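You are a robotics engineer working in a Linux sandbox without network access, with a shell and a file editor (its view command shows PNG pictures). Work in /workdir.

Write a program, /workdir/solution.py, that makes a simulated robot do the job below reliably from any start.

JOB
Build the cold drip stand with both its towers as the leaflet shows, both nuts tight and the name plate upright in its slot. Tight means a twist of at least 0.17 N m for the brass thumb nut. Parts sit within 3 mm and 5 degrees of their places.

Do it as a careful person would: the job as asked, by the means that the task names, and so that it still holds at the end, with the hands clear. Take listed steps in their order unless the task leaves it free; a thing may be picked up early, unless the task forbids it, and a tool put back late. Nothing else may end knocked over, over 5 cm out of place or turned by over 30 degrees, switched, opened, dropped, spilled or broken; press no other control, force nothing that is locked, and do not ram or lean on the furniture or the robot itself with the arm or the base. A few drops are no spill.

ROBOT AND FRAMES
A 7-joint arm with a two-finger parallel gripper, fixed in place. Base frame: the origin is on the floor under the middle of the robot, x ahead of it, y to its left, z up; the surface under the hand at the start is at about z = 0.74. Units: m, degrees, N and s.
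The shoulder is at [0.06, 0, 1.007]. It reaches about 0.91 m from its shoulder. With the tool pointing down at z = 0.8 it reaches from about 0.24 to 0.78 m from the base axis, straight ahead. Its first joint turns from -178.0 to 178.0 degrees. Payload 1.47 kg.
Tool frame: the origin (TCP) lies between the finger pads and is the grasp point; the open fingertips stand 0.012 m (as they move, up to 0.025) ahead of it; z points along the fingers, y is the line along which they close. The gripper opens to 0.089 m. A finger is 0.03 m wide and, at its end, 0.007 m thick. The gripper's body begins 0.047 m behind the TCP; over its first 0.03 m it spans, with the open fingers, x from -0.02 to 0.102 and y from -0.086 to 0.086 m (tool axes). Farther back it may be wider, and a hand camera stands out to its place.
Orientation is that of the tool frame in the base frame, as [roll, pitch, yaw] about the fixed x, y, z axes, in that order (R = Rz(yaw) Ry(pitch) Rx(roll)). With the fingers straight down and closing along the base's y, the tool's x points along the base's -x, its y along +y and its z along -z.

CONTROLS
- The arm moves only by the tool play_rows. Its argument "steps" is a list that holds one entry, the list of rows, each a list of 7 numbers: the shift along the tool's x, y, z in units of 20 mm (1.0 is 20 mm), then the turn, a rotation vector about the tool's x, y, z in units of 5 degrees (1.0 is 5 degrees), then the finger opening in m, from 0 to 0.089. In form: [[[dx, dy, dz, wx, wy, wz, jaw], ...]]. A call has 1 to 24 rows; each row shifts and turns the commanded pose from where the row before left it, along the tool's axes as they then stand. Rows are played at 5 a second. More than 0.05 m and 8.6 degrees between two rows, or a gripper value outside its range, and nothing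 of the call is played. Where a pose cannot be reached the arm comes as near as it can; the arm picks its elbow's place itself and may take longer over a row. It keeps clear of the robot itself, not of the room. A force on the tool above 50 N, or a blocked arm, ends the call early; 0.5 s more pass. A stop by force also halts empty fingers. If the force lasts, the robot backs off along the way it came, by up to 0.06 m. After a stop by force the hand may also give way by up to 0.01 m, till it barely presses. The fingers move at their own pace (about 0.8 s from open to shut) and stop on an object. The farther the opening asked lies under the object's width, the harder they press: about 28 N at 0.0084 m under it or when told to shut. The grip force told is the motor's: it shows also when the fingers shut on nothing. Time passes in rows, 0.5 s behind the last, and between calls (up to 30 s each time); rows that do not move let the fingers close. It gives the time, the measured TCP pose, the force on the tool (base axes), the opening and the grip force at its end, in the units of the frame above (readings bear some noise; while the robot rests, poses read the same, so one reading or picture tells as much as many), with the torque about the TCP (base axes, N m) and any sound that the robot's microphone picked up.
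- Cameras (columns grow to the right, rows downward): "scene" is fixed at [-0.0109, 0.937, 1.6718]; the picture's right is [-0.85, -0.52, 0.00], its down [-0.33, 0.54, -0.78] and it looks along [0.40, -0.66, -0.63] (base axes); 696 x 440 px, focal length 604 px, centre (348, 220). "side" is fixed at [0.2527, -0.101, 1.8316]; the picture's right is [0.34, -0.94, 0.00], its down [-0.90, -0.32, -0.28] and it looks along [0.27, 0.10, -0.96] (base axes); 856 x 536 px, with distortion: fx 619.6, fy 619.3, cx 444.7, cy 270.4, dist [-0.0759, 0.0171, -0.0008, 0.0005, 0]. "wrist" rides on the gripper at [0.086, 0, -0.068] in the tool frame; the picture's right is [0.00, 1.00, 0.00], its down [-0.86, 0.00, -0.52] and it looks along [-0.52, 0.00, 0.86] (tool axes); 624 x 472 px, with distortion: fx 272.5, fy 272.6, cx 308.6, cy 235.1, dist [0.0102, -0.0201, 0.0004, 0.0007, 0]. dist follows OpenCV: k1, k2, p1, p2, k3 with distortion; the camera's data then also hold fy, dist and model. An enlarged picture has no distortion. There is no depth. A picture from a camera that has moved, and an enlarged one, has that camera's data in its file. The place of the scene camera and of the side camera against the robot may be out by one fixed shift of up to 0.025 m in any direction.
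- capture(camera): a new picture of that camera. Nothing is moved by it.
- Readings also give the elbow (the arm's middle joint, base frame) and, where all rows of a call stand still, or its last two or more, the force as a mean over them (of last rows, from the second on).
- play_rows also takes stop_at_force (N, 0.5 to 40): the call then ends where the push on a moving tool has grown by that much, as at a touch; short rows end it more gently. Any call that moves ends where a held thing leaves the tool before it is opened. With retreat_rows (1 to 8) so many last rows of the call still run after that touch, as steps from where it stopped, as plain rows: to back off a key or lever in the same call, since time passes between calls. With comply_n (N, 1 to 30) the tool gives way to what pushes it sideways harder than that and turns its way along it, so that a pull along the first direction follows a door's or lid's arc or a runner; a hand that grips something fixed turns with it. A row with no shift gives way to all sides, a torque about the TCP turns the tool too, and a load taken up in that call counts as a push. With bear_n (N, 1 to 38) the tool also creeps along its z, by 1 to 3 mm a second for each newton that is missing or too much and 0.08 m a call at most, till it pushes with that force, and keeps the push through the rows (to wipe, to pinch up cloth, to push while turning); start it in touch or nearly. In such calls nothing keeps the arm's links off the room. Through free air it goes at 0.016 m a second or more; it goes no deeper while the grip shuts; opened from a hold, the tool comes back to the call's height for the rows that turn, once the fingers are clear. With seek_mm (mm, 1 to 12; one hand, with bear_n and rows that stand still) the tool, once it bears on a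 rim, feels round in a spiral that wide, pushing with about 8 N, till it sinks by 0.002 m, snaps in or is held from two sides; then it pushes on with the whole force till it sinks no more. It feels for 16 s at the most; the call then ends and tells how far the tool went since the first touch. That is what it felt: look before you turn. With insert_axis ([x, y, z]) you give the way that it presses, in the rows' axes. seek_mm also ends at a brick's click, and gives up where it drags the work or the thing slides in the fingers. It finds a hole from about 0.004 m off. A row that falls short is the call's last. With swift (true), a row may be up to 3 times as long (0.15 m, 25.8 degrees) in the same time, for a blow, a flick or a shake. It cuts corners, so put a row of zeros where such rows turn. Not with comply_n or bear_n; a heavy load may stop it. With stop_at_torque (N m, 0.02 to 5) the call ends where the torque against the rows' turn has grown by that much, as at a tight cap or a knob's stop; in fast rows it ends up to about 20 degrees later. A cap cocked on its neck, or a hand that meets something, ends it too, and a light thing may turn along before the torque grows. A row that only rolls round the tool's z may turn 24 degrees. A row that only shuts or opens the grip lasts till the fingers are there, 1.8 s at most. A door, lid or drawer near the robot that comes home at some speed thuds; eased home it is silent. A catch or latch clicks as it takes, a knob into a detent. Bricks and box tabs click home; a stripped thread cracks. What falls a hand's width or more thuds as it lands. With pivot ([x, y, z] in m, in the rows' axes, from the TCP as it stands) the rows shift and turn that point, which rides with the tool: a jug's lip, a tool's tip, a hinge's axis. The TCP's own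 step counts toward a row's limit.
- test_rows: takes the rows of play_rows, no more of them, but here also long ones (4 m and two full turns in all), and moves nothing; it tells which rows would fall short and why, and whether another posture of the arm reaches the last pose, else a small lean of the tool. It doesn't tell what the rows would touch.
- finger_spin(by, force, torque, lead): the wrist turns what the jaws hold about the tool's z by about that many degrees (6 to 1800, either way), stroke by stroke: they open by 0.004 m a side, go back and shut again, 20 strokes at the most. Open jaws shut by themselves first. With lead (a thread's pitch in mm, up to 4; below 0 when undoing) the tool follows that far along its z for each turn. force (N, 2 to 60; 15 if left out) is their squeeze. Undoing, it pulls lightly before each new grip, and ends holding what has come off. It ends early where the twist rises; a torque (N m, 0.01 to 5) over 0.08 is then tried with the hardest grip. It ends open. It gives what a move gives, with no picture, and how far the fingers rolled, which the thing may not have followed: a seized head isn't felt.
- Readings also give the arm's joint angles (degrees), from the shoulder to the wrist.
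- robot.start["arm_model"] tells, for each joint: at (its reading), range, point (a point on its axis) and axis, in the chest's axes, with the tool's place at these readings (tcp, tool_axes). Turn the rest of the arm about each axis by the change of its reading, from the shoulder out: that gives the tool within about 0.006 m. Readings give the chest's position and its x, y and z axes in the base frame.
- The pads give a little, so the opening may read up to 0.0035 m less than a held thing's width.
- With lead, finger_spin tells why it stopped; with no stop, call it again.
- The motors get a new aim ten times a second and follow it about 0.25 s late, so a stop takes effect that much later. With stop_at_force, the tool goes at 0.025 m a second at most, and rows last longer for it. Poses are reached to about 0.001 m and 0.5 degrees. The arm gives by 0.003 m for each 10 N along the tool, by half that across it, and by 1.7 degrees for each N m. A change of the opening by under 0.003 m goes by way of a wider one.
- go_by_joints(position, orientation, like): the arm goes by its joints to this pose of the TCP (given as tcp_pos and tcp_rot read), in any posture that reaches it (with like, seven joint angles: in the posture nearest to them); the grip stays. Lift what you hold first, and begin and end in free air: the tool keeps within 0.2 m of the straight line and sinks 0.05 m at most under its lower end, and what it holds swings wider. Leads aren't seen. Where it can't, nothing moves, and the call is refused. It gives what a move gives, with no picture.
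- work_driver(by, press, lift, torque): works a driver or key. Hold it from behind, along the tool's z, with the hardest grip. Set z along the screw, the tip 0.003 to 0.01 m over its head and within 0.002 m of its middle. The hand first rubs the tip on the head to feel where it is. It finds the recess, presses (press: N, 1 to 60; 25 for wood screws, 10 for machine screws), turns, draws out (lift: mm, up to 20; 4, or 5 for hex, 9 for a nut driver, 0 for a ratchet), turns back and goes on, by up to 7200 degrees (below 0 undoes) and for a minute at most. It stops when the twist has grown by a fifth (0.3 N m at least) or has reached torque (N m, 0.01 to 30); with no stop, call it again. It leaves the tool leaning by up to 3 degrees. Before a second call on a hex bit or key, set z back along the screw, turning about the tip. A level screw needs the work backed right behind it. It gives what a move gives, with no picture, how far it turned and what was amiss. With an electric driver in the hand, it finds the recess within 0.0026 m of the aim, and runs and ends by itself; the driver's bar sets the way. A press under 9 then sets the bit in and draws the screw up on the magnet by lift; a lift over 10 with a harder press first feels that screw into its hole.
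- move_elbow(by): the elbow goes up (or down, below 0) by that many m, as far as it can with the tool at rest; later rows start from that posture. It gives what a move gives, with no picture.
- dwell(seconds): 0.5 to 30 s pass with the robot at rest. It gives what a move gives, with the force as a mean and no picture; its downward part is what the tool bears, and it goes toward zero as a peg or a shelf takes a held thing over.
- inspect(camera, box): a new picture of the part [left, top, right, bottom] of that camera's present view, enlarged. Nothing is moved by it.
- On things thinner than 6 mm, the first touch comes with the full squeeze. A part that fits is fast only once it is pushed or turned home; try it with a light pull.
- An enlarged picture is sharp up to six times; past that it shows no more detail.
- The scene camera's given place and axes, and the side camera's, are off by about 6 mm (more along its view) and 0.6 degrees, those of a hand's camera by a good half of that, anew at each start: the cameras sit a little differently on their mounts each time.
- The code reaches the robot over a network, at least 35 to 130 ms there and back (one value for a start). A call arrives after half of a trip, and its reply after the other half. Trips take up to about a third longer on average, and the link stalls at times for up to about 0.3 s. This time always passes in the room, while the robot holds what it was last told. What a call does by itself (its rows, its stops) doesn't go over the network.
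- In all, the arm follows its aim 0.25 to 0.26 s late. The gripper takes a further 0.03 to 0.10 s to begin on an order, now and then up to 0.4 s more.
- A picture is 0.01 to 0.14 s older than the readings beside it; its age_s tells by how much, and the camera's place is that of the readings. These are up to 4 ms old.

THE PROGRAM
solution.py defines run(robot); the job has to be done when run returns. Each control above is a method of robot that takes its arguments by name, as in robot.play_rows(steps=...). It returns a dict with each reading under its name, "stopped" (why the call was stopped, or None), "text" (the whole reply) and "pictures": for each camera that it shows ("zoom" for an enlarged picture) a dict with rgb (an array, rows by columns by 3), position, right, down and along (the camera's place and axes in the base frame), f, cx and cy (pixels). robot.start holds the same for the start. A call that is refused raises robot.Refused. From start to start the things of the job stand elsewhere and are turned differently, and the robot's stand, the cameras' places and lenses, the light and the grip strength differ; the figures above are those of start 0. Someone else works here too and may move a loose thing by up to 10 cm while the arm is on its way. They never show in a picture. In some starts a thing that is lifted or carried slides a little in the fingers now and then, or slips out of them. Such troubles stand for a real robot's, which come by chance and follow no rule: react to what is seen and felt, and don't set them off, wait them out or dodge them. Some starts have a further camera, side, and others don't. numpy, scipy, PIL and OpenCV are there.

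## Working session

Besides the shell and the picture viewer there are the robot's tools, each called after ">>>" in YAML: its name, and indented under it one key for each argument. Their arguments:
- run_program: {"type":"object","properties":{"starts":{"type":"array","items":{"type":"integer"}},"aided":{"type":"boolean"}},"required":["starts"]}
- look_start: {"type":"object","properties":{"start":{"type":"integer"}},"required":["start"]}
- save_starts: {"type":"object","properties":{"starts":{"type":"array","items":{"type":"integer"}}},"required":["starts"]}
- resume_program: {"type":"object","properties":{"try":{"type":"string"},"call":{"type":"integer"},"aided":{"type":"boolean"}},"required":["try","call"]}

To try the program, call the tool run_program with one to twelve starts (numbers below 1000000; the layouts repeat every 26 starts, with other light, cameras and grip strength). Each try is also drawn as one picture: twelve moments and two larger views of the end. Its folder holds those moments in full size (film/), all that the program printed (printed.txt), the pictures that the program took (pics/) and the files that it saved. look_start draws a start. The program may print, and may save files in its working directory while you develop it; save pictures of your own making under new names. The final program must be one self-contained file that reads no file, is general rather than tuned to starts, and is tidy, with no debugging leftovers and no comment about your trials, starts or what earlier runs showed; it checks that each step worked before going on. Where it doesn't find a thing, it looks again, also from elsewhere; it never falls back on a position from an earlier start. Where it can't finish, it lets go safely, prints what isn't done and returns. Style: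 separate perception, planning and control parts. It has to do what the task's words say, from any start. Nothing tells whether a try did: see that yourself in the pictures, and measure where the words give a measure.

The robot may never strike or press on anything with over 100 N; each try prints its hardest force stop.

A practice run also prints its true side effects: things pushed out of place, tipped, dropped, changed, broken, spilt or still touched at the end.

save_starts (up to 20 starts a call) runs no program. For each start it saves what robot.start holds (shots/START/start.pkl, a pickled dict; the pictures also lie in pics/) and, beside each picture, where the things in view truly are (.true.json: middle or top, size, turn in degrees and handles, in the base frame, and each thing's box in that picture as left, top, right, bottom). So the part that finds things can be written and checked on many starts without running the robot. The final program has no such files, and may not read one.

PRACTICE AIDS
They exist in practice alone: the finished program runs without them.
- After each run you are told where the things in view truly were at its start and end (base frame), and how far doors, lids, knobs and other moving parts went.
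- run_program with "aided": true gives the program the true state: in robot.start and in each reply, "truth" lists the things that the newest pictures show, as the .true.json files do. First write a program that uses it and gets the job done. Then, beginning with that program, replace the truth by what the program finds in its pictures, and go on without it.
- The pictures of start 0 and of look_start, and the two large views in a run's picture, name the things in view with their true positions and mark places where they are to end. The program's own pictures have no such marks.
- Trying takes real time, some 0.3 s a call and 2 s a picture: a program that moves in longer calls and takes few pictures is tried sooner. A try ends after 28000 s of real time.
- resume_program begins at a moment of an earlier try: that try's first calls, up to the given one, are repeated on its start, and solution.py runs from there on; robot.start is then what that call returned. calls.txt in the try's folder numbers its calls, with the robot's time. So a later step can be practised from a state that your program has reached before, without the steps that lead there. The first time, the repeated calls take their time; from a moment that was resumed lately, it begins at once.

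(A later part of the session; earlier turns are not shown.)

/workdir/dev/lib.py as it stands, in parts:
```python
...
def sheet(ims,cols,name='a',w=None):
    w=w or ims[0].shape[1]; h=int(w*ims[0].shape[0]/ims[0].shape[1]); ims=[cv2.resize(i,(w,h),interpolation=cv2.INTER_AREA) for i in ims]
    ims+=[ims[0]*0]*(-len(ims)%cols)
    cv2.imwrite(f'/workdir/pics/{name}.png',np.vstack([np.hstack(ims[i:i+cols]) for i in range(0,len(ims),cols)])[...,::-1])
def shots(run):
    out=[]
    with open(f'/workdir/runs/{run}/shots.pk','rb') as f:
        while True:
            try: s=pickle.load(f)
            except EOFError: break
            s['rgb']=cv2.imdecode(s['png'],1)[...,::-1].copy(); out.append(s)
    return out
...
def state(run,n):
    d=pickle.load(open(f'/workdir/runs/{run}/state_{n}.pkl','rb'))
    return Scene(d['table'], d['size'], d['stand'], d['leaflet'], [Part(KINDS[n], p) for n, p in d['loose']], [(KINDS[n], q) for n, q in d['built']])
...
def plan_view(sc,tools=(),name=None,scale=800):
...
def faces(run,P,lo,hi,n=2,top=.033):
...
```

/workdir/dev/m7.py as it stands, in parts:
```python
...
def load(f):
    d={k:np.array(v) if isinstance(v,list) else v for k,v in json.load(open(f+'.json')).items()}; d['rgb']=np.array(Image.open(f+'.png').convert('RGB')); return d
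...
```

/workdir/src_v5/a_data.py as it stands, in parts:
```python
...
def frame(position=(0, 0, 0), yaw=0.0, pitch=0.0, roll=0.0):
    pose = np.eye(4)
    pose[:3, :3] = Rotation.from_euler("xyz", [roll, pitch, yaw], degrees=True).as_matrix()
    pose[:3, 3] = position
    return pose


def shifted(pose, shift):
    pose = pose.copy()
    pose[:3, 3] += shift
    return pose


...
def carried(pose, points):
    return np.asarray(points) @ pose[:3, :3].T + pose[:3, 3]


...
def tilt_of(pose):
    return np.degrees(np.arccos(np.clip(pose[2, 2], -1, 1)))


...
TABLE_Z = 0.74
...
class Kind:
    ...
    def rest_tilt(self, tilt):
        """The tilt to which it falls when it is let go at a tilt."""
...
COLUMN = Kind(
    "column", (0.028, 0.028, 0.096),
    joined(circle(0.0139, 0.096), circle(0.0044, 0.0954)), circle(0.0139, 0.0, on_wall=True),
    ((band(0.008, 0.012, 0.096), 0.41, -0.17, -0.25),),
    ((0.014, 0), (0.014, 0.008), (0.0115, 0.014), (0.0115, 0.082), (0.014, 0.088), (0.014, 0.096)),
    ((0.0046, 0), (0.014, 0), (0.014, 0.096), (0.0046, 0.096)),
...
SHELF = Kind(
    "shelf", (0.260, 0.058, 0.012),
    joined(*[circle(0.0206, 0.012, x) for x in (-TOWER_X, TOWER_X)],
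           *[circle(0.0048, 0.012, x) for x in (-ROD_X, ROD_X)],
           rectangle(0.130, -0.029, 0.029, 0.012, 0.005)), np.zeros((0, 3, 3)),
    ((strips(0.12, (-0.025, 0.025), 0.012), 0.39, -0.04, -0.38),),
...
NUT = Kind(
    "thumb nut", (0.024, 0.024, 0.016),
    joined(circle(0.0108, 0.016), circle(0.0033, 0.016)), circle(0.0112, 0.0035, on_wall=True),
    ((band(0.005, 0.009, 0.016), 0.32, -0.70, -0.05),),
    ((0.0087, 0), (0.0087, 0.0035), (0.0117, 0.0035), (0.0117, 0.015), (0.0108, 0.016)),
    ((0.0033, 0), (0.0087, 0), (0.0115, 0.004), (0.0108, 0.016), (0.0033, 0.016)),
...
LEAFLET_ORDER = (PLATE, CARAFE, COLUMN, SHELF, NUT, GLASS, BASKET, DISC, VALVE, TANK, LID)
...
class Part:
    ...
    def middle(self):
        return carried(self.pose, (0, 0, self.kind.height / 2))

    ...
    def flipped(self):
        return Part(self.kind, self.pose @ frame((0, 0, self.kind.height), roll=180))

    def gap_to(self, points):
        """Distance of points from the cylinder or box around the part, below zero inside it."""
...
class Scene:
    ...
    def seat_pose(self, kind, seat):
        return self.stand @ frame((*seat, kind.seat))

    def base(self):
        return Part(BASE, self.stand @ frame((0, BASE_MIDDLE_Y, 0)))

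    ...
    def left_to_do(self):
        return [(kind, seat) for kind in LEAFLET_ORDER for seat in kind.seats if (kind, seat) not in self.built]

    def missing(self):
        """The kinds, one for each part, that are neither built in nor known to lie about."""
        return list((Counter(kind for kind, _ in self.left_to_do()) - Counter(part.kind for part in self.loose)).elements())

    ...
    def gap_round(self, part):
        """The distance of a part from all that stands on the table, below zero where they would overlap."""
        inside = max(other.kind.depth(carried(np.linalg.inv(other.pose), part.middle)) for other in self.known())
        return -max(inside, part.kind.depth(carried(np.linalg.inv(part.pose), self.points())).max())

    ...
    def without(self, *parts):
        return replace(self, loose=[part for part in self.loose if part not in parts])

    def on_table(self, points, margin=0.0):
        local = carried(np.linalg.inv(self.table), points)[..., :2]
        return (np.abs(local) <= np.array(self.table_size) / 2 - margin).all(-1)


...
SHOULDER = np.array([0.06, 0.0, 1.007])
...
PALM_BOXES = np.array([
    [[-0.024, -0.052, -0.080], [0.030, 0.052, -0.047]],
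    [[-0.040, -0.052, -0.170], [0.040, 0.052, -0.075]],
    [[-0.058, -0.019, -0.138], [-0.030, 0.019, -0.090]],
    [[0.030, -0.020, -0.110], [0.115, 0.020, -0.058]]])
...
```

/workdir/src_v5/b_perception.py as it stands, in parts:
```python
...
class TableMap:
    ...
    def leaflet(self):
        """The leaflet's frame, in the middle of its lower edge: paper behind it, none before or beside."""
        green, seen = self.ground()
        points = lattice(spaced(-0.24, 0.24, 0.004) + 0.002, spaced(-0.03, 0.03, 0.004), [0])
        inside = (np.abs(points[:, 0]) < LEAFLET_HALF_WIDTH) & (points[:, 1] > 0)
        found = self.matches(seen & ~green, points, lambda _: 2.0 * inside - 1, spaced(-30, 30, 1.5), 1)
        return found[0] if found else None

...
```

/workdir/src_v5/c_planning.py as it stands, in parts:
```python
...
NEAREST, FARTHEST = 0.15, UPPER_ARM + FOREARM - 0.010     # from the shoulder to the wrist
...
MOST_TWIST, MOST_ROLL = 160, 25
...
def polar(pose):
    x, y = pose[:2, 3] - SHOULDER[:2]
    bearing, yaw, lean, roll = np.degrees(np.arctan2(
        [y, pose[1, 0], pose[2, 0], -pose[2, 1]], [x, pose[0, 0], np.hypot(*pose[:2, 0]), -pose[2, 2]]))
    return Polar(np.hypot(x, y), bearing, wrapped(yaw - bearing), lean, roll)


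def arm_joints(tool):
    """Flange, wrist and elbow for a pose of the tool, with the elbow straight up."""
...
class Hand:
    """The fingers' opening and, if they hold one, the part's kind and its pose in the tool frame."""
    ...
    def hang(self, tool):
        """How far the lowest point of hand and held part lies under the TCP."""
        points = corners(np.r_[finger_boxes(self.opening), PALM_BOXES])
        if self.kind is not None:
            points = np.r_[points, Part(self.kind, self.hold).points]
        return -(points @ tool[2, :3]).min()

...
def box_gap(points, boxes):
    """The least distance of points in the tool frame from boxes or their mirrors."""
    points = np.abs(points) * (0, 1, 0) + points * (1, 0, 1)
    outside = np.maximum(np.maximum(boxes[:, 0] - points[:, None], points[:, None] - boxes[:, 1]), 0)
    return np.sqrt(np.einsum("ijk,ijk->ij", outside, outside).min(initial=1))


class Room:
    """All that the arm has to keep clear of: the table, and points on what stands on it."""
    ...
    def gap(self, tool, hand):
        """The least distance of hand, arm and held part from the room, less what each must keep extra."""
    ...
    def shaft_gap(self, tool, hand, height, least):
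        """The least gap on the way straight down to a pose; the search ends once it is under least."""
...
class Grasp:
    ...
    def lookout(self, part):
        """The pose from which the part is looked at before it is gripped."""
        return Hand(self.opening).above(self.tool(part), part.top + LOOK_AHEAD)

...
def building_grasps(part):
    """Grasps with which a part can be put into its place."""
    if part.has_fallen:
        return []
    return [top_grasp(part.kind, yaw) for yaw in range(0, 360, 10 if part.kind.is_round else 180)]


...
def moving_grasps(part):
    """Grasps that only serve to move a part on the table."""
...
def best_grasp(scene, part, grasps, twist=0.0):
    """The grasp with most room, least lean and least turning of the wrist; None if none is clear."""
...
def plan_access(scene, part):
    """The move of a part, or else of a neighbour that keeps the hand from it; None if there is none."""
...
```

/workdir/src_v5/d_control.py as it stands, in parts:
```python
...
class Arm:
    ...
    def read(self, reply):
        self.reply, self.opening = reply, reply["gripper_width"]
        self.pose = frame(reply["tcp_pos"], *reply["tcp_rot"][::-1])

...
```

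View /workdir/pics/a.png

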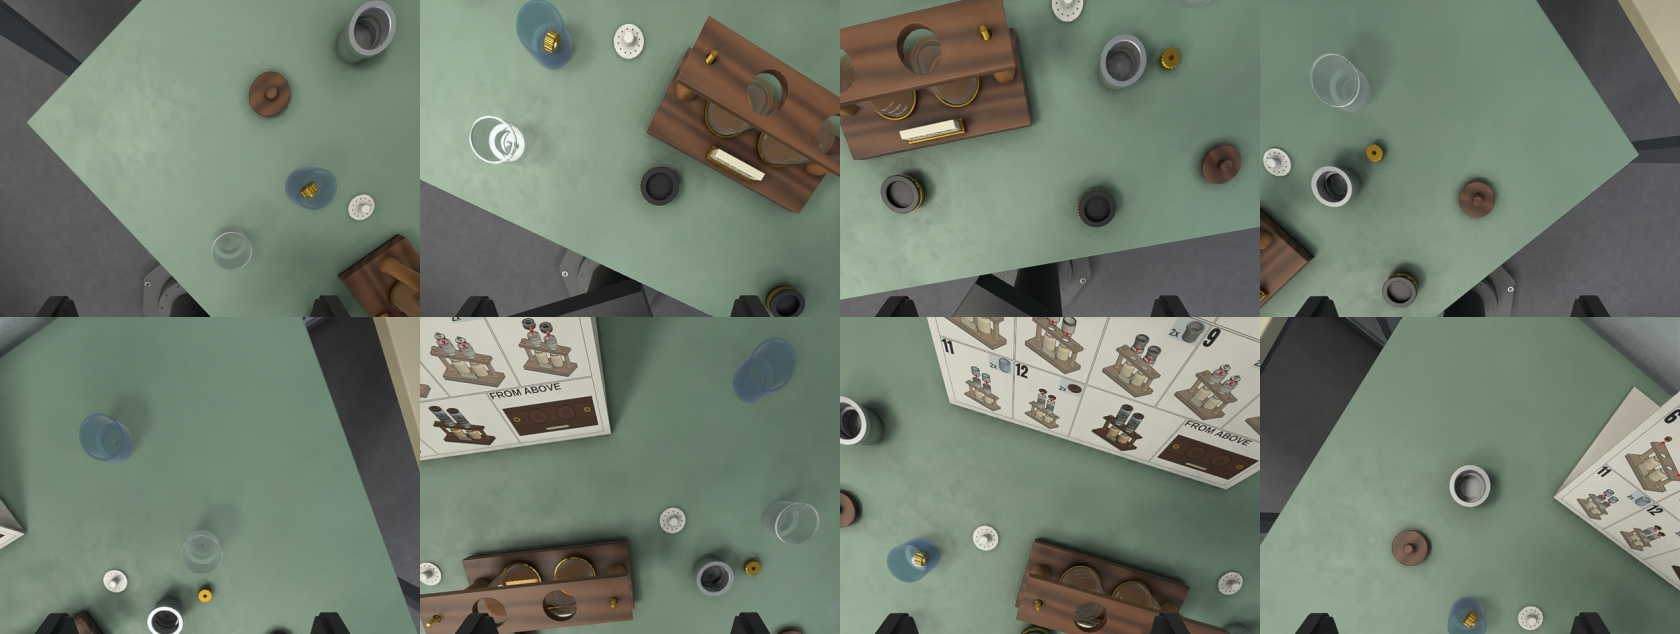

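```bash
cd /workdir; sed -n 128,347p src/a_data.py
```

```text
                edges.append(segment(r0 * outward + z0 * UP, r1 * outward + z1 * UP, 0.002))
    return edges


# ======================================================================================
# The kit
# ======================================================================================

TABLE_Z = 0.74
TOWER_X, ROD_X, SLOT_Y = 0.043, 0.108, -0.055
TOWERS, RODS = ((-TOWER_X, 0), (TOWER_X, 0)), ((-ROD_X, 0), (ROD_X, 0))
BASE_TOP, BASE_MIDDLE_Y, ROD_TOP = 0.024, -0.012, 0.147
ROD_AXES = np.concatenate([lattice([x], [y], spaced(0, ROD_TOP, 0.006)) for x, y in RODS])
LEAFLET_HALF_WIDTH, LEAFLET_TOP, LEAFLET_DEPTH = 0.21, (0.14, 0.27), 0.21
LEAFLET_SURFACE = np.array([(x, *(share * np.array(LEAFLET_TOP)))
                            for x in spaced(-LEAFLET_HALF_WIDTH, LEAFLET_HALF_WIDTH, 0.012)
                            for share in spaced(0, 1, 0.04)])


@dataclass(frozen=True, eq=False)
class Kind:
    """A kind of part. Its frame lies in the middle of its foot, with x along it if it is long."""
    name: str
    size: tuple         # length, breadth, height
    top: np.ndarray     # the level edges that are searched for, all at one height
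    more: np.ndarray    # further edges that help to fit its pose
    colours: tuple      # (points, red, blue, light): log ratios against the table's colour
    profile: tuple = ()  # radius and height of each corner of a round part's wall, from the foot up
    rims: tuple = ()    # radius and height of each circle that shows on it from some side
    least_score: float = 0.65  # how well its outline has to show in a close view
    width: float = 0    # between the finger pads
    span: float = 0     # the same along a long part, round its ends or through its holes
    bite: float = 0     # how far the fingertips reach under its top
    deep_bite: float = 0  # the same where it is only moved on the table
    seats: tuple = ()   # x, y in the stand's frame: x along the stand, y toward its back
    entry: float = 0    # height over the table of what it has to go into or onto
    seat: float = 0     # height of its foot over the table when it sits
    let_go: float = 0   # how far over its seat the lowering ends

    @property
    def height(self):
        return self.size[2]

    @property
    def is_round(self):
        return self.size[0] == self.size[1]

    @property
    def waist(self):
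        """The heights between which it is widest."""
        widest = [z for radius, z in self.profile if radius > self.size[0] / 2 - 0.001] or [0.010, self.height]
        margin = min(0.006, (widest[-1] - widest[0]) / 2)
        return widest[0] + margin, widest[-1] - margin

    def outline(self, eye):
        """The outline of the upright part, seen from above."""
        return shown_to(eye, joined(self.top, self.more))

    def contour(self, eye):
        """The outline of the part, seen from any side."""
        edge = joined(self.creases, *silhouettes(self.profile, eye))
        rays = eye - edge[:, 0]
        rays /= np.linalg.norm(rays, axis=1, keepdims=True)
        return edge[(self.depth(edge[:, 0] + np.geomspace(0.001, 0.08, 16)[:, None, None] * rays) < 0.0003).all(0)]

    def depth(self, points):
        """How deep points lie inside the part, below zero outside it."""
        x, y, z = np.moveaxis(points, -1, 0)
        if self.is_round:
            depth = np.interp(z, *np.transpose(self.profile)[::-1]) - np.hypot(x, y)
        else:
            depth = np.minimum(self.size[0] / 2 - np.abs(x), self.size[1] / 2 - np.abs(y))
        return np.minimum(depth, np.minimum(z, self.height - z))

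    @cached_property
    def creases(self):
        if self.is_round:
            return joined(*[circle(radius, z) for radius, z in self.rims])
        x, y = self.size[0] / 2, self.size[1] / 2
        feet = lattice((-x, x), (-y, y), [0])
        return joined(self.top, rectangle(x, -y, y, 0, 0.004), *[segment(p, p + self.height * UP, 0.002) for p in feet])

    @cached_property
    def surface(self):
        """Points on its top and its sides."""
        length, breadth, height = self.size
        if self.is_round:
            ends = np.array(self.profile + ((0, height),))
            rings = [start + share * (end - start) for start, end in zip(ends, ends[1:])
                     for share in spaced(0, 1, 0.008 / np.linalg.norm(end - start))[:-1]]
            return np.concatenate([ring_points(r, z, int(r * 800) + 1) for r, z in rings])
        points = lattice(*[spaced(-extent / 2, extent / 2, 0.008) for extent in (length, breadth)], spaced(0, height, 0.008))
        return points[(np.abs(points) > np.array([length / 2, breadth / 2, height]) - 1e-6).any(1)]

    def width_at(self, height):
        """Its width between pads that grip it at a height, from the side or by its ends."""
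        x, _, z = self.surface.T
        return 2 * x[np.abs(z - height) < 0.012].max()

    def rest_tilt(self, tilt):
        """The tilt to which it falls when it is let go at a tilt."""
        _, y, z = self.surface.T
        angles = np.radians(np.arange(-1, 182))
        heights = (np.outer(np.abs(np.sin(angles)), y) + np.outer(np.cos(angles), z.mean() - z)).max(1)
        tilt = round(tilt)
        while step := heights[tilt:tilt + 3].argmin() - 1:
            tilt += int(step)
        return tilt


def band(inner, outer, z):
    return np.concatenate([ring_points(r, z, 16) for r in np.linspace(inner, outer, 3)])


def strips(half_length, ys, z):
    return lattice(np.linspace(-half_length, half_length, 16), ys, [z])


BASE = Kind(
    "base", (0.260, 0.115, BASE_TOP),
    rectangle(0.130, -0.0695, 0.0453, 0.0232, 0.004),
    joined(*[circle(r, 0.0312, x) for r in (0.030, 0.032) for x in (-TOWER_X, TOWER_X)],
           rectangle(0.039, -0.064, -0.046, 0.0327, 0.004)),
    ((strips(0.12, (-0.039, 0.039), BASE_TOP), 0.38, -0.04, -0.57),))
PLATE = Kind(
    "name plate", (0.072, 0.010, 0.033),
    rectangle(0.0358, -0.005, 0.005, 0.0328, 0.002), np.zeros((0, 3, 3)),
    ((strips(0.03, (-0.002, 0, 0.002), 0.033), 0.17, 0.0, 0.39),),
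    width=0.010, span=0.072, bite=0.020, deep_bite=0.025, seats=((0, SLOT_Y),), entry=0.034, seat=BASE_TOP)
CARAFE = Kind(
    "carafe", (0.056, 0.056, 0.075),
    circle(0.023, 0.075), joined(circle(0.0206, 0.075), circle(0.0277, 0.001)),
    ((band(0.003, 0.015, 0.075), 0.23, -0.15, -0.32), (band(0.020, 0.022, 0.075), 0.30, -0.18, -0.38)),
    ((0.028, 0), (0.028, 0.059), (0.023, 0.067), (0.023, 0.075)), ((0.0275, 0), (0.023, 0.075), (0.0206, 0.075)),
    least_score=0.4, width=0.056, bite=0.034, deep_bite=0.048, seats=TOWERS, entry=0.032, seat=BASE_TOP)
COLUMN = Kind(
    "column", (0.028, 0.028, 0.096),
    joined(circle(0.0139, 0.096), circle(0.0044, 0.0954)), circle(0.0139, 0.0, on_wall=True),
    ((band(0.008, 0.012, 0.096), 0.41, -0.17, -0.25),),
    ((0.014, 0), (0.014, 0.008), (0.0115, 0.014), (0.0115, 0.082), (0.014, 0.088), (0.014, 0.096)),
    ((0.0046, 0), (0.014, 0), (0.014, 0.096), (0.0046, 0.096)),
    width=0.027, bite=0.030, deep_bite=0.034, seats=RODS, entry=ROD_TOP, seat=BASE_TOP)
SHELF = Kind(
    "shelf", (0.260, 0.058, 0.012),
    joined(*[circle(0.0206, 0.012, x) for x in (-TOWER_X, TOWER_X)],
           *[circle(0.0048, 0.012, x) for x in (-ROD_X, ROD_X)],
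           rectangle(0.130, -0.029, 0.029, 0.012, 0.005)), np.zeros((0, 3, 3)),
    ((strips(0.12, (-0.025, 0.025), 0.012), 0.39, -0.04, -0.38),),
    width=0.058, span=0.045, bite=0.0105, deep_bite=0.0105, seats=((0, 0),), entry=ROD_TOP, seat=0.120)
NUT = Kind(
    "thumb nut", (0.024, 0.024, 0.016),
    joined(circle(0.0108, 0.016), circle(0.0033, 0.016)), circle(0.0112, 0.0035, on_wall=True),
    ((band(0.005, 0.009, 0.016), 0.32, -0.70, -0.05),),
    ((0.0087, 0), (0.0087, 0.0035), (0.0117, 0.0035), (0.0117, 0.015), (0.0108, 0.016)),
    ((0.0033, 0), (0.0087, 0), (0.0115, 0.004), (0.0108, 0.016), (0.0033, 0.016)),
    width=0.024, bite=0.012, deep_bite=0.013, seats=RODS, entry=ROD_TOP, seat=0.132, let_go=0.006)
GLASS = Kind(
    "brew glass", (0.056, 0.056, 0.068),
    circle(0.0283, 0.060), joined(circle(0.0281, 0.0643), circle(0.028, 0.0681), circle(0.028, 0.021, on_wall=True)),
    ((band(0.003, 0.020, 0.068), 0.04, 0.04, -0.09),),
    ((0.020, 0), (0.020, 0.020), (0.028, 0.020), (0.028, 0.068)),
    ((0.020, 0), (0.028, 0.020), (0.0283, 0.060), (0.0283, 0.0643), (0.028, 0.068)),
    least_score=0.4, width=0.056, bite=0.032, deep_bite=0.040, seats=TOWERS, entry=0.132, seat=0.112)
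BASKET = Kind(
    "filter basket", (0.056, 0.056, 0.044),
    joined(circle(0.0281, 0.0442), circle(0.0213, 0.043)), circle(0.028, 0.0365, on_wall=True),
    ((band(0.024, 0.0265, 0.044), 0.13, 0.12, 0.20), (band(0.003, 0.018, 0.044), 0.13, 0.12, -0.79)),
    ((0.0225, 0), (0.024, 0.003), (0.024, 0.036), (0.028, 0.036), (0.028, 0.044)),
    ((0.0225, 0), (0.028, 0.036), (0.028, 0.044), (0.0213, 0.044)),
    width=0.056, bite=0.0075, deep_bite=0.024, seats=TOWERS, entry=0.180, seat=0.144)
DISC = Kind(
    "spreader disc", (0.041, 0.041, 0.017),
    circle(0.0204, 0.0035), circle(0.0056, 0.017),
    ((band(0.009, 0.018, 0.003), 0.15, 0.08, 0.37),),
    ((0.0204, 0), (0.0204, 0.0035), (0.006, 0.0035), (0.006, 0.017)),
    ((0.0204, 0), (0.0204, 0.0035), (0.0056, 0.017)),
    least_score=0.55, width=0.013, bite=0.010, deep_bite=0.012, seats=TOWERS, entry=0.188, seat=0.168, let_go=0.0145)
VALVE = Kind(
    "drip valve", (0.056, 0.056, 0.029),
    joined(circle(0.0278, 0.029), circle(0.0192, 0.0288)), circle(0.028, 0.0145, on_wall=True),
    ((band(0.022, 0.026, 0.029), 0.14, 0.12, -0.70), (band(0.003, 0.016, 0.029), 0.15, 0.12, -0.90)),
    ((0.0205, 0), (0.0205, 0.0075), (0.028, 0.0075), (0.028, 0.029)),
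    ((0.0205, 0), (0.028, 0.0075), (0.028, 0.0142), (0.028, 0.0222), (0.0278, 0.029), (0.0192, 0.029)),
    width=0.056, bite=0.018, deep_bite=0.024, seats=TOWERS, entry=0.188, seat=0.1805)
TANK = Kind(
    "water tank", (0.056, 0.056, 0.058),
    circle(0.028, 0.0581), joined(circle(0.025, 0.0571), circle(0.028, 0.010, on_wall=True)),
    ((band(0.003, 0.026, 0.058), -0.07, 0.16, -0.23),),
    ((0.0185, 0), (0.0185, 0.0075), (0.028, 0.0075), (0.028, 0.058)),
    ((0.0185, 0), (0.028, 0.0075), (0.028, 0.058), (0.025, 0.058)),
    least_score=0.4, width=0.056, bite=0.032, deep_bite=0.040, seats=TOWERS, entry=0.2095, seat=0.202)
LID = Kind(
    "tank lid", (0.056, 0.056, 0.024),
    circle(0.0279, 0.0115), joined(circle(0.0064, 0.0243), circle(0.0279, 0.0076, on_wall=True)),
    ((band(0.003, 0.025, 0.012), 0.38, -0.04, -0.62),),
    ((0.0245, 0), (0.0245, 0.007), (0.028, 0.007), (0.028, 0.0115), (0.007, 0.0115), (0.007, 0.024)),
    ((0.0245, 0), (0.028, 0.007), (0.028, 0.0115), (0.0064, 0.024)),
    width=0.016, bite=0.010, deep_bite=0.010, seats=TOWERS, entry=0.260, seat=0.253)
LEAFLET_ORDER = (PLATE, CARAFE, COLUMN, SHELF, NUT, GLASS, BASKET, DISC, VALVE, TANK, LID)


@dataclass(eq=False)
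class Part:
    kind: Kind
    pose: np.ndarray

    @property
    def points(self):
        return carried(self.pose, self.kind.surface)

    @property
    def middle(self):
        return carried(self.pose, (0, 0, self.kind.height / 2))

    @property
    def top(self):
        return self.points[:, 2].max()

    @property
    def bottom(self):
```

```bash
cd /workdir; cat > /tmp/v1.py <<'E'
exec(open('/workdir/dev/lib.py').read())
for k in LEAFLET_ORDER:
    if not k.is_round: continue
    t=[k.rest_tilt(a) for a in range(0,181)]
    segs=[(t[0],0)]+[(b,i+1) for i,(a,b) in enumerate(zip(t,t[1:])) if a!=b]
    # hull faces
    P=np.array([(s*r,z) for r,z in k.profile for s in (1,-1)]); 
    from scipy.spatial import ConvexHull
    H=ConvexHull(P); faces=[]
    for (i,j),e in zip(H.simplices,H.equations):
        if e[0]>=-1e-9: faces.append((round(np.degrees(np.arccos(-e[1]))),round(np.linalg.norm(P[i]-P[j])*1000)))
    print(k.name,segs,sorted(faces))
# tilts seen in the truth over all runs
seen={}
for d in sorted(glob.glob('/workdir/runs/0[23]*/shots.pk')):
    run=d.split('/')[-2]; last={}
    with open(d,'rb') as f:
        while True:
            try: s=pickle.load(f)
            except EOFError: break
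            for x in s.get('truth') or []:
                if 'tilt' in x and x['tilt']>8 and x['centre'][2]<.80: seen.setdefault(x['name'].split()[-1],set()).add((run,x['tilt'],round(x['centre'][0],2),round(x['centre'][1],2)))
for k,v in seen.items(): print(k,sorted(Counter(t for _,t,_,_ in v).items()))
E
python3 /tmp/v1.py
```

```text
carafe [(0, 0), (90, 35), (180, 147)] [(0, 56), (90, 59), (107, 17), (180, 46)]
column [(0, 0), (90, 16), (180, 164)] [(0, 28), (90, 96), (180, 28)]
thumb nut [(0, 0), (53, 44), (90, 64), (180, 124)] [(0, 17), (49, 5), (90, 12), (132, 1), (180, 22)]
brew glass [(0, 0), (90, 28), (180, 137)] [(0, 40), (68, 22), (90, 48), (180, 56)]
filter basket [(0, 0), (83, 41), (180, 123)] [(0, 45), (63, 3), (83, 33), (90, 8), (180, 56)]
spreader disc [(0, 0), (138, 79), (180, 156)] [(0, 41), (90, 4), (137, 20), (180, 12)]
drip valve [(0, 0), (90, 71), (180, 113)] [(0, 41), (45, 11), (90, 22), (180, 56)]
water tank [(0, 0), (38, 31), (90, 50), (180, 135)] [(0, 37), (38, 12), (90, 50), (180, 56)]
tank lid [(0, 0), (90, 86), (151, 95), (180, 158)] [(0, 49), (63, 8), (90, 4), (149, 24), (180, 14)]
glass [(44, 2), (65, 1), (70, 1), (90, 12), (108, 2), (180, 1)]
basket [(84, 5), (90, 1), (180, 2)]
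column [(82, 1), (86, 1), (90, 15), (180, 1)]
lid [(112, 1)]
tank [(90, 5)]
carafe [(90, 20)]
valve [(90, 1)]
```

```bash
cd /workdir; cat > /tmp/v1.py <<'E'
import glob,re
for f in sorted(glob.glob('/workdir/runs/0*/printed.txt')):
    run=f.split('/')[-2]
    if run[:3] not in ('015','017','021','022','023'): continue
    L=open(f).read().split('\n')
    for i,l in enumerate(L):
        if 'held thing left' in l:
            prev=[x for x in L[max(0,i-4):i] if re.search(r' t\d+ n\d+',x)][-2:]
            g=lambda x:re.search(r't(\d+) n(\d+) \[(.*?)\]',x).groups()
            nxt=[x for x in L[i:i+5] if 'slipped' in x]
            print(run,[g(x) for x in prev],g(l),re.search(r'in row \d+',l)[0],nxt[0][15:35] if nxt else '')
E
python3 /tmp/v1.py | sed "s/'//g; s/  */ /g" | cut -c1-220; grep -h "slipped" runs/024_*/printed.txt | sort | uniq -c; head -3 runs/024_start104/calls.txt | cut -c1-200
```

```text
015_start1 [(495, 1, 287.8 361.2 797.1), (497, 3, 286.2 361.1 823. )] (500, 24, 407.3 267.1 879.6) in row 11 the filter basket sl
022_start18 [(1058, 1, 470.3 -609.5 784. ), (1060, 4, 470.5 -609.1 823.4)] (1062, 14, 388.6 -629.9 860.8) in row 7 the filter basket sl
022_start23 [(850, 1, 545.6 169.7 798.5), (852, 3, 545. 169. 823.)] (854, 16, 487.1 291.9 1001.2) in row 10 the filter basket sl
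      1 Looking again: the brew glass slipped out of the fingers.
      1 Looking again: the column slipped out of the fingers.
      1 Looking again: the filter basket slipped out of the fingers.
      1 Looking again: the spreader disc slipped out of the fingers.
      2 Looking again: the tank lid slipped out of the fingers.
      2 Looking again: the water tank slipped out of the fingers.
1 0.9 s play_rows
2 5.9 s play_rows
3 5.9 s inspect
```

```bash
cd /workdir; cat > /tmp/v1.py <<'E'
import glob,re
for f in sorted(glob.glob('/workdir/runs/0*/printed.txt')):
    run=f.split('/')[-2]
    if run[:3] not in ('014','015','016','017','018','019','020','021','022','023'): continue
    L=open(f).read().split('\n')
    for i,l in enumerate(L):
        if 'slipped' in l and 'Stopped' not in l:
            prev=[x for x in L[max(0,i-6):i] if re.search(r' t\d+ n\d+',x)][-3:]
            g=lambda x:re.search(r't(\d+) n(\d+) \[(.*?)\].* w ([\d.]+)',x).groups()
            print(run,[g(x) for x in prev],re.findall(r'in row \d+',prev[-1]) if prev else '',l[19:32])
E
python3 /tmp/v1.py | sed "s/'//g; s/  */ /g" | cut -c1-220
```

```text
015_start1 [(195, 11, 468.6 581.2 791.3, 72.6), (196, 1, 468.6 580.8 791.7, 55.2), (198, 6, 468.4 581.2 858.5, 44.5)] [] carafe slippe
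015_start1 [(495, 1, 287.8 361.2 797.1, 56.1), (497, 3, 286.2 361.1 823. , 56.1), (500, 24, 407.3 267.1 879.6, 44.4)] [in row 11] filter basket
017_start11 [(930, 5, 303.6 544.9 772.6, 72.1), (932, 1, 303.6 544.7 772.4, 55.7), (933, 4, 303.1 544.9 807.6, 45.7)] [] drip valve sl
021_start11 [(104, 8, 780. -218.1 794.5, 72.2), (105, 1, 780. -218. 794.4, 55.4), (106, 5, 780. -218.5 850.4, 43.9)] [] ss slipped ou
021_start5 [(1671, 6, 726.5 75.3 798.7, 72.3), (1672, 1, 726.4 75.3 798. , 56.0), (1674, 5, 725.5 75.2 847.4, 44.1)] [] brew glass sl
022_start18 [(1058, 1, 470.3 -609.5 784. , 55.8), (1060, 4, 470.5 -609.1 823.4, 55.8), (1062, 14, 388.6 -629.9 860.8, 43.6)] [in row 7] filter basket
022_start21 [(887, 6, 160.7 661.8 787.3, 72.1), (888, 1, 160.8 662. 787.7, 55.9), (890, 5, 160.6 661.5 835.9, 43.8)] [] water tank sl
022_start23 [(687, 7, 768.1 228.6 791.9, 71.9), (688, 1, 769.3 228.9 793.3, 55.9), (689, 5, 767.6 228.7 848.9, 44.2)] [] brew glass sl
022_start23 [(850, 1, 545.6 169.7 798.5, 55.5), (852, 3, 545. 169. 823., 55.5), (854, 16, 487.1 291.9 1001.2, 43.2)] [in row 10] filter basket
```

```bash
cd /workdir; sed -n 1,60p src/a_data.py | grep -v "^$" | sed -n 8,60p; cat > /tmp/v1.py <<'E'
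exec(open('/workdir/dev/lib.py').read())
ims=[]
for run,m,kind,site in (('031_start52','m7',NUT,(.588,.054)),('031_start63','m7',COLUMN,(.592,.041)),('031_start54','m6',COLUMN,(.342,.841))):
    sc=state(run,m); part=min((p for p in sc.loose if p.kind is kind),key=lambda p:np.hypot(*(p.middle[:2]-site)))
    print(run,'in stand frame',carried(np.linalg.inv(sc.stand),part.middle)*1000,'leaflet',carried(np.linalg.inv(sc.stand),sc.leaflet[:3,3])*1000,'r',np.array(polar(frame(part.middle)))[:2],'axis',part.pose[:3,2])
    room=Room(sc.without(part),part.bottom); res=[]
    for g in moving_grasps(part):
        tool=g.tool(part); w=polar(tool)
        if abs(w.roll)>MOST_ROLL or abs(w.twist)>MOST_TWIST: continue
        if Hand(g.opening).hang(tool)>tool[2,3]-TABLE_Z or box_gap(Part(part.kind,g.hold).points,PALM_BOXES)<.003: continue
        key=(round(w.twist),round(w.lean),round(w.roll),round(tool[0,3],3))
        if key in [r[1] for r in res]: continue
        res.append((round(1000*room.shaft_gap(tool,Hand(g.opening),g.lookout(part)[2,3]-tool[2,3]+.02,-1),1),key,round(1000*room.gap(tool,Hand(g.opening)),1),round(np.linalg.norm(arm_joints(tool)[1]-SHOULDER)-FARTHEST,3)))
    print(sorted(res,key=lambda r:(-r[0],r[3]))[:5])
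    ims.append(plan_view(sc,scale=450))
sheet(ims,3)
E
python3 /tmp/v1.py | sed 's/np.float[0-9]*//g'
```

```text
from contextlib import suppress
from copy import copy
from dataclasses import dataclass, field, replace
from functools import cache, cached_property
from typing import NamedTuple
import cv2
import numpy as np
from scipy import fft, ndimage
from scipy.optimize import least_squares
from scipy.spatial.transform import Rotation
# ======================================================================================
# Geometry
# ======================================================================================
def frame(position=(0, 0, 0), yaw=0.0, pitch=0.0, roll=0.0):
    pose = np.eye(4)
    pose[:3, :3] = Rotation.from_euler("xyz", [roll, pitch, yaw], degrees=True).as_matrix()
    pose[:3, 3] = position
    return pose
def shifted(pose, shift):
    pose = pose.copy()
    pose[:3, 3] += shift
    return pose
def raised(pose, height):
    return shifted(pose, (0, 0, height))
def carried(pose, points):
    return np.asarray(points) @ pose[:3, :3].T + pose[:3, 3]
def yaw_of(pose):
    return np.degrees(np.arctan2(-pose[0, 1], pose[1, 1]))
def tilt_of(pose):
    return np.degrees(np.arccos(np.clip(pose[2, 2], -1, 1)))
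def turn_between(a, b):
    """The rotation vector from one pose to another, in the axes of the first."""
    return Rotation.from_matrix(a[:3, :3].T @ b[:3, :3]).as_rotvec(degrees=True)
031_start52 in stand frame [-34.08  71.73   8.  ] leaflet [ 24.92 190.35   0.  ] r [0.53 5.84] axis [0. 0. 1.]
[((4.6), (0, -20, 0, (0.592)), (4.6), (-0.091)), ((3.4), (-15, -20, 0, (0.592)), (3.4), (-0.094)), ((0.0), (-45, -20, 0, (0.591)), (0.0), (-0.114)), ((0.0), (-30, -20, 0, (0.591)), (0.0), (-0.102)), ((0.0), (30, -20, 0, (0.591)), (0.0), (-0.102))]
031_start63 in stand frame [28.97 75.2  14.  ] leaflet [-44.68 187.66   0.  ] r [0.53 4.43] axis [ 0.11 -0.99  0.  ]
[((0.0), (-83, -15, 0, (0.597)), (0.0), (-0.164)), ((0.0), (97, 15, 0, (0.597)), (0.0), (-0.164)), ((0.0), (97, 30, 0, (0.597)), (0.0), (-0.142)), ((0.0), (97, 45, 0, (0.598)), (0.0), (-0.115)), ((0.0), (93, 55, 0, (0.593)), (0.0), (-0.112))]
031_start54 in stand frame [-333.31  269.69   14.  ] leaflet [  5.72 187.55   0.  ] r [ 0.89 71.47] axis [ 0.37 -0.93  0.  ]
[(-1000, (43, 55, 0, (0.362)), (-27.2), (0.019)), (-1000, (43, 45, 0, (0.361)), (-10.6), (0.031)), (-1000, (41, 55, 0, (0.346)), (-35.3), (0.046)), (-1000, (43, 30, 0, (0.359)), (-4.0), (0.057)), (-1000, (41, 45, 0, (0.345)), (-16.7), (0.058))]
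```

View /workdir/pics/a.png

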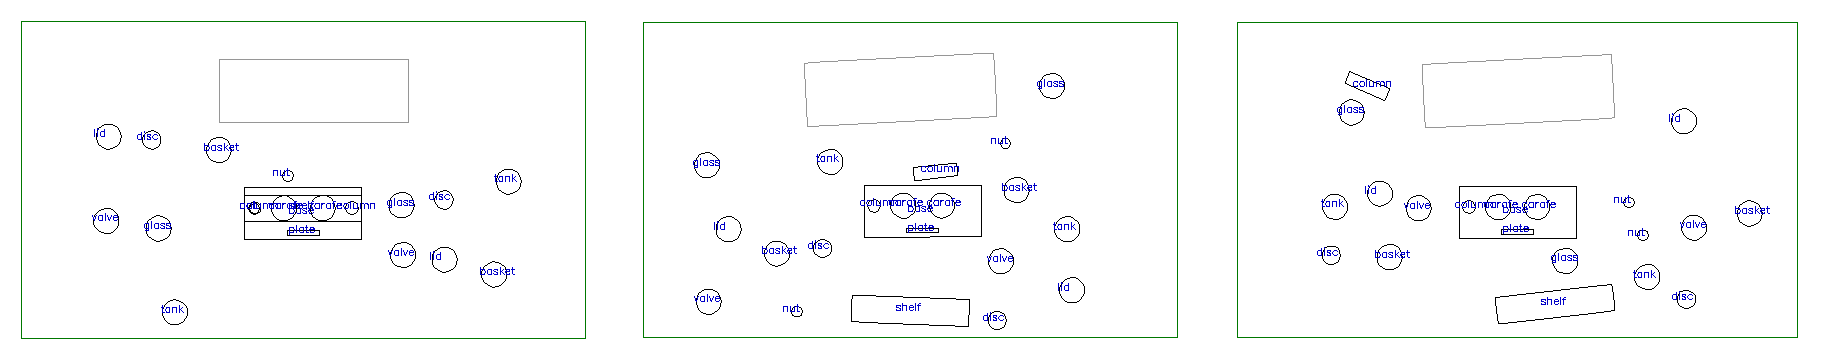

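```bash
cd /workdir; nproc; sed -n 418,440p src/a_data.py; sed -n 66,104p src/a_data.py | grep -v "^$"; cat > dev/p43.py <<'E'
# Monte Carlo: a part lands near its place or along its carry; can the planner get at it?
import os; os.environ['OMP_NUM_THREADS']=os.environ['OPENBLAS_NUM_THREADS']='1'
exec(open('/workdir/dev/lib.py').read())
from multiprocessing import Pool
STATES=sorted(f for f in glob.glob('/workdir/runs/0[23][125]_start*/state_*.pkl') if re.search(r'state_\d+\.pkl',f))
def case(seed):
    rng=np.random.default_rng(seed)
    while True:
        f=STATES[rng.integers(len(STATES))]; run,n=f.split('/')[-2],f.split('_')[-1][:-4]
        sc=state(run,n)
        if not sc.left_to_do() or sc.missing(): continue
        kind,seat=sc.left_to_do()[0]
        if kind is SHELF: continue
        ps=[p for p in sc.loose if p.kind is kind]; old=ps[rng.integers(len(ps))]; rest=sc.without(old)
        for _ in range(30):
            goal=sc.seat_pose(kind,seat)[:2,3]; d=goal-old.middle[:2]
            xy=old.middle[:2]+d*rng.uniform(0,1)*(rng.random()<.6)+rng.normal(0,.045,2)
            tilt=kind.rest_tilt(rng.choice([0,90,90,rng.uniform(0,180)])) if kind.is_round else 0
            att=frame(yaw=rng.uniform(0,360),pitch=tilt,roll=0 if kind.is_round else rng.choice([0,90,90]))
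            p=Part(kind,att); p=Part(kind,shifted(att,(*(xy-p.middle[:2]),TABLE_Z-p.bottom)))
            if kind is COLUMN and tilt>100: p=p.flipped()
            if sc.on_table(p.points,0.).all() and rest.gap_round(p)>0.0005 and rest.base().gap_to(p.points).min()>0 and (np.abs(carried(np.linalg.inv(sc.leaflet),p.middle)[:2]-(0,.105))>(.22,.12)).any():
                rest.loose.append(p); return rest,p,run,n
def solve(seed):
    sc,p,run,n=case(seed); t=time.time()
    ok='build' if best_grasp(sc,p,building_grasps(p)) else None
    if not ok:
        m=plan_access(sc,p); ok=None if m is None else type(m).__name__+('' if m.part is p else '-other')
    return seed,ok,p.kind.name,round(tilt_of(p.pose)),round(polar(frame(p.middle)).distance,2),(carried(np.linalg.inv(sc.stand),p.middle)[:2]*1000).round().tolist(),len(sc.built),round(time.time()-t)
if __name__=='__main__':
    seeds=range(int(sys.argv[1])) if ',' not in sys.argv[1] else [int(s) for s in sys.argv[1].split(',') if s]
    with Pool(int(os.cpu_count())) as P: R=P.map(solve,seeds,1)
    print(Counter(r[1] for r in R),'max s',max(r[-1] for r in R))
    for r in R:
        if r[1] is None: print(r[0],*r[2:])
    print(','.join(str(r[0]) for r in R if r[1] is None))
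E
time timeout 560 python3 dev/p43.py 300 | sed 's/np.float[0-9]*//g'
```

```text
2
    def boards(self):
        """The parts with a level top that is large enough for another part to rest on."""
        return [part for part in self.known() if part.kind in (BASE, SHELF) and tilt_of(part.pose) < 3]

    def landed(self, kind, seat):
        """The loose part that has come to rest in its seat or just over it, or None."""
        return next((part for part in self.loose if part.kind is kind and part.is_on_stand and not part.has_fallen
                     and apart(part.pose, self.seat_pose(kind, seat)) < 0.012), None)

    def without(self, *parts):
        return replace(self, loose=[part for part in self.loose if part not in parts])

    def on_table(self, points, margin=0.0):
        local = carried(np.linalg.inv(self.table), points)[..., :2]
        return (np.abs(local) <= np.array(self.table_size) / 2 - margin).all(-1)


# ======================================================================================
# The robot
# ======================================================================================

SHOULDER = np.array([0.06, 0.0, 1.007])
UPPER_ARM, FOREARM, FOREARM_KINK = 0.2977, 0.3512, np.radians(12.75)
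def wrapped(angle):
    return (angle + 180) % 360 - 180
def apart(a, b):
    """Level distance between two poses."""
    return np.linalg.norm(a[:2, 3] - b[:2, 3])
def spaced(low, high, step):
    return np.linspace(low, high, int(np.ceil(abs(high - low) / step - 1e-9)) + 1)
def lattice(*axes):
    return np.stack(np.meshgrid(*axes, indexing="ij"), -1).reshape(-1, len(axes))
def ring_points(radius, z, count=24, x=0.0):
    angles = np.linspace(0, 2 * np.pi, count, endpoint=False)
    return np.stack([x + radius * np.cos(angles), radius * np.sin(angles), np.full(count, z)], 1)
# An edge is an array of samples, each [point, tangent, facing]. An outline is a function that gives
# the samples that show to an eye.
UP = np.array([0.0, 0.0, 1.0])
def circle(radius, z, x=0.0, on_wall=False):
    count = int(np.clip(radius * 2400, 16, 64))
    outward = ring_points(1.0, 0.0, count)
    facing = outward if on_wall else np.tile(UP, (count, 1))
    return np.stack([ring_points(radius, z, count, x), np.cross(UP, outward), facing], 1)
def segment(start, end, step):
    length = np.linalg.norm(end - start)
    shares = np.linspace(0, 1, max(4, int(length / step)))[1:-1]
    return np.array([[start + share * (end - start), (end - start) / length, UP] for share in shares])
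Counter({'Move': 197, 'build': 83, 'Move-other': 10, None: 10}) max s 13
52 spreader disc 138 0.43 [155.0, 22.0] 13 1
78 column 90 0.62 [-126.0, 79.0] 3 1
89 column 90 0.44 [100.0, -104.0] 4 1
104 thumb nut 180 0.42 [148.0, -42.0] 7 13
140 spreader disc 138 0.48 [-108.0, -93.0] 12 1
169 tank lid 90 0.62 [-24.0, 96.0] 19 0
198 name plate 90 0.34 [2.0, -119.0] 0 1
200 column 90 0.44 [-146.0, -79.0] 3 1
234 tank lid 90 0.61 [44.0, 83.0] 18 1
249 brew glass 180 0.69 [208.0, 232.0] 9 7
52,78,89,104,140,169,198,200,234,249
real	0m37.581s
user	1m13.272s
sys	0m0.201s
```

```bash
cd /workdir; sed -n 441,479p src/a_data.py; time timeout 560 python3 dev/p43.py 1500 | sed 's/np.float[0-9]*//g' > /tmp/mc0.txt; head -1 /tmp/mc0.txt; tail -1 /tmp/mc0.txt; sed '1d;$d' /tmp/mc0.txt | sort -k2,3 | awk '{printf "%s; ", $0}' | sed 's/\.0//g'
```

```text
WRIST_BACK, WRIST_ASIDE = 0.247, 0.076
STRUT_ASIDE, STRUT_LENGTH = 0.060, 0.16     # the forearm reaches the wrist by a strut on its right
WIDEST = 0.089
PAD_HALF_WIDTH = 0.015
CAMERA_AT = np.array([0.086, 0.0, -0.0685])
CAMERA_AXES = np.array([[0, 1, 0], [-0.8558, 0, -0.5173], [-0.5173, 0, 0.8558]]).T


def tool_pose(position, yaw, lean=0.0, roll=0.0):
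    """Fingers down, the camera on the side of the yaw, and the fingers swung that way by the lean."""
    return frame(position, yaw, -lean, 180 + roll)


def fingertip(opening):
    """How far the fingertips stand ahead of the TCP."""
    return np.sqrt(0.055 ** 2 - (opening / 2 - 0.009) ** 2) - 0.030


def finger_boxes(opening):
    """One finger, as boxes [low corner, high corner] in the tool frame. The other is its mirror."""
    tip, y = fingertip(opening), opening / 2
    return np.array([
        [[-0.015, y, tip - 0.045], [0.015, y + 0.007, tip]],
        [[-0.010, y, tip - 0.048], [0.010, y + 0.014, tip - 0.008]],
        [[-0.015, y, tip - 0.060], [0.015, y + 0.029, tip - 0.036]],
        [[-0.012, y, -0.095], [0.012, y + 0.048, -0.030 - 0.35 * opening]]])


PALM_BOXES = np.array([
    [[-0.024, -0.052, -0.080], [0.030, 0.052, -0.047]],
    [[-0.040, -0.052, -0.170], [0.040, 0.052, -0.075]],
    [[-0.058, -0.019, -0.138], [-0.030, 0.019, -0.090]],
    [[0.030, -0.020, -0.110], [0.115, 0.020, -0.058]]])


def corners(boxes):
    """The corners of boxes and of their mirrors."""
    points = np.concatenate([lattice(*box.T) for box in boxes])
    return np.r_[points, points * (1, -1, 1)]
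Counter({'Move': 997, 'build': 372, None: 79, 'Move-other': 52}) max s 13
52,78,89,104,140,169,198,200,234,249,314,315,330,333,337,353,373,406,429,437,439,441,486,487,547,576,590,593,639,673,674,677,691,709,714,718,736,739,742,757,761,804,835,874,883,888,896,912,915,981,1001,1005,1026,1028,1060,1080,1081,1104,1109,1111,1128,1167,1184,1198,1212,1239,1245,1251,1271,1290,1295,1342,1353,1354,1373,1379,1403,1412,1430
249 brew glass 180 0.69 [208, 232] 9 8; 337 brew glass 90 0.74 [226, 283] 8 2; 915 carafe 0 0.8 [154, 274] 2 3; 1028 carafe 90 0.9 [-249, 301] 2 1; 1290 carafe 90 0.87 [-181, 285] 2 1; 373 carafe 90 0.89 [-238, 292] 1 1; 487 carafe 90 0.83 [-204, 238] 2 1; 590 carafe 90 0.88 [471, 194] 2 1; 1060 column 90 0.83 [305, 248] 4 1; 1080 column 90 0.72 [333, -186] 4 1; 1184 column 90 0.48 [-93, -94] 3 1; 1353 column 90 0.81 [-299, 204] 3 1; 1373 column 90 0.55 [-164, 14] 3 1; 1430 column 90 0.47 [-21, -100] 3 1; 200 column 90 0.44 [-146, -79] 3 1; 314 column 90 0.79 [-268, 186] 4 1; 406 column 90 0.75 [-281, 141] 3 1; 429 column 90 0.82 [217, 266] 4 1; 593 column 90 0.54 [-51, 68] 3 1; 691 column 90 0.89 [-247, 306] 3 1; 714 column 90 0.76 [-222, 178] 4 1; 739 column 90 0.8 [-237, 209] 4 1; 757 column 90 0.62 [65, 162] 4 1; 761 column 90 0.5 [155, -45] 3 1; 78 column 90 0.62 [-126, 79] 3 1; 804 column 90 0.73 [358, 215] 4 1; 888 column 90 0.72 [-259, 123] 3 1; 89 column 90 0.44 [100, -104] 4 1; 547 drip valve 0 0.92 [-506, 169] 14 1; 677 drip valve 90 0.86 [-453, 134] 14 1; 736 drip valve 90 0.89 [-531, 94] 15 1; 1379 filter basket 83 0.61 [-37, 78] 10 4; 1026 name plate 90 0.46 [10, -116] 0 1; 1081 name plate 90 0.67 [-125, 87] 0 1; 1128 name plate 0 0.61 [-28, 68] 0 1; 1239 name plate 90 0.61 [-24, 87] 0 1; 1271 name plate 90 0.58 [62, 87] 0 1; 1342 name plate 90 0.35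 [21, -111] 0 1; 1354 name plate 90 0.37 [-44, -108] 0 0; 1412 name plate 90 0.56 [-52, 90] 0 1; 198 name plate 90 0.34 [2, -119] 0 1; 576 name plate 90 0.59 [-20, 64] 0 0; 673 name plate 90 0.41 [-29, -121] 0 1; 709 name plate 90 0.66 [-42, 137] 0 1; 718 name plate 0 0.4 [-59, -84] 0 1; 835 name plate 90 0.4 [-33, -109] 0 1; 912 name plate 90 0.36 [-38, -117] 0 1; 1167 spreader disc 138 0.59 [69, 64] 12 2; 1251 spreader disc 138 0.64 [79, 116] 12 1; 140 spreader disc 138 0.48 [-108, -93] 12 1; 330 spreader disc 138 0.67 [8, 135] 12 1; 333 spreader disc 138 0.53 [87, 70] 13 1; 353 spreader disc 138 0.49 [-157, 5] 12 1; 441 spreader disc 138 0.67 [169, -12] 12 1; 52 spreader disc 138 0.43 [155, 22] 13 1; 874 spreader disc 138 0.48 [-153, -8] 12 2; 896 spreader disc 138 0.65 [71, 122] 12 1; 1001 tank lid 90 0.81 [-289, 228] 19 0; 1104 tank lid 0 0.88 [-317, 293] 19 0; 1403 tank lid 90 0.83 [-289, 247] 19 0; 169 tank lid 90 0.62 [-24, 96] 19 0; 234 tank lid 90 0.61 [44, 83] 18 1; 315 tank lid 151 0.67 [68, 85] 19 0; 439 tank lid 90 0.59 [31, 60] 19 0; 883 tank lid 90 0.88 [-349, 275] 19 0; 1005 thumb nut 90 0.54 [-42, 69] 7 2; 104 thumb nut 180 0.42 [148, -42] 7 13; 1111 thumb nut 90 0.59 [140, 55] 7 2; 1198 thumb nut 90 0.37 [157, -37] 7 2; 1212 thumb nut 90 0.65 [-15, 76] 6 2; 1295 thumb nut 90 0.44 [75, -84] 7 3; 437 thumb nut 90 0.61 [80, 71] 6 2; 486 thumb nut 90 0.6 [109, 65] 7 2; 639 thumb nut 90 0.49 [145, -41] 6 2; 674 thumb nut 90 0.55 [-147, 19] 6 2; 981 thumb nut 90 0.61 [-19, 66] 6 2; 1109 water tank 90 0.66 [6, 108] 17 1; 1245 water tank 90 0.89 [-314, 279] 16 0; 742 water tank 90 0.89 [-369, 240] 17 0; 
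real	2m57.820s
user	5m51.964s
sys	0m0.270s
```

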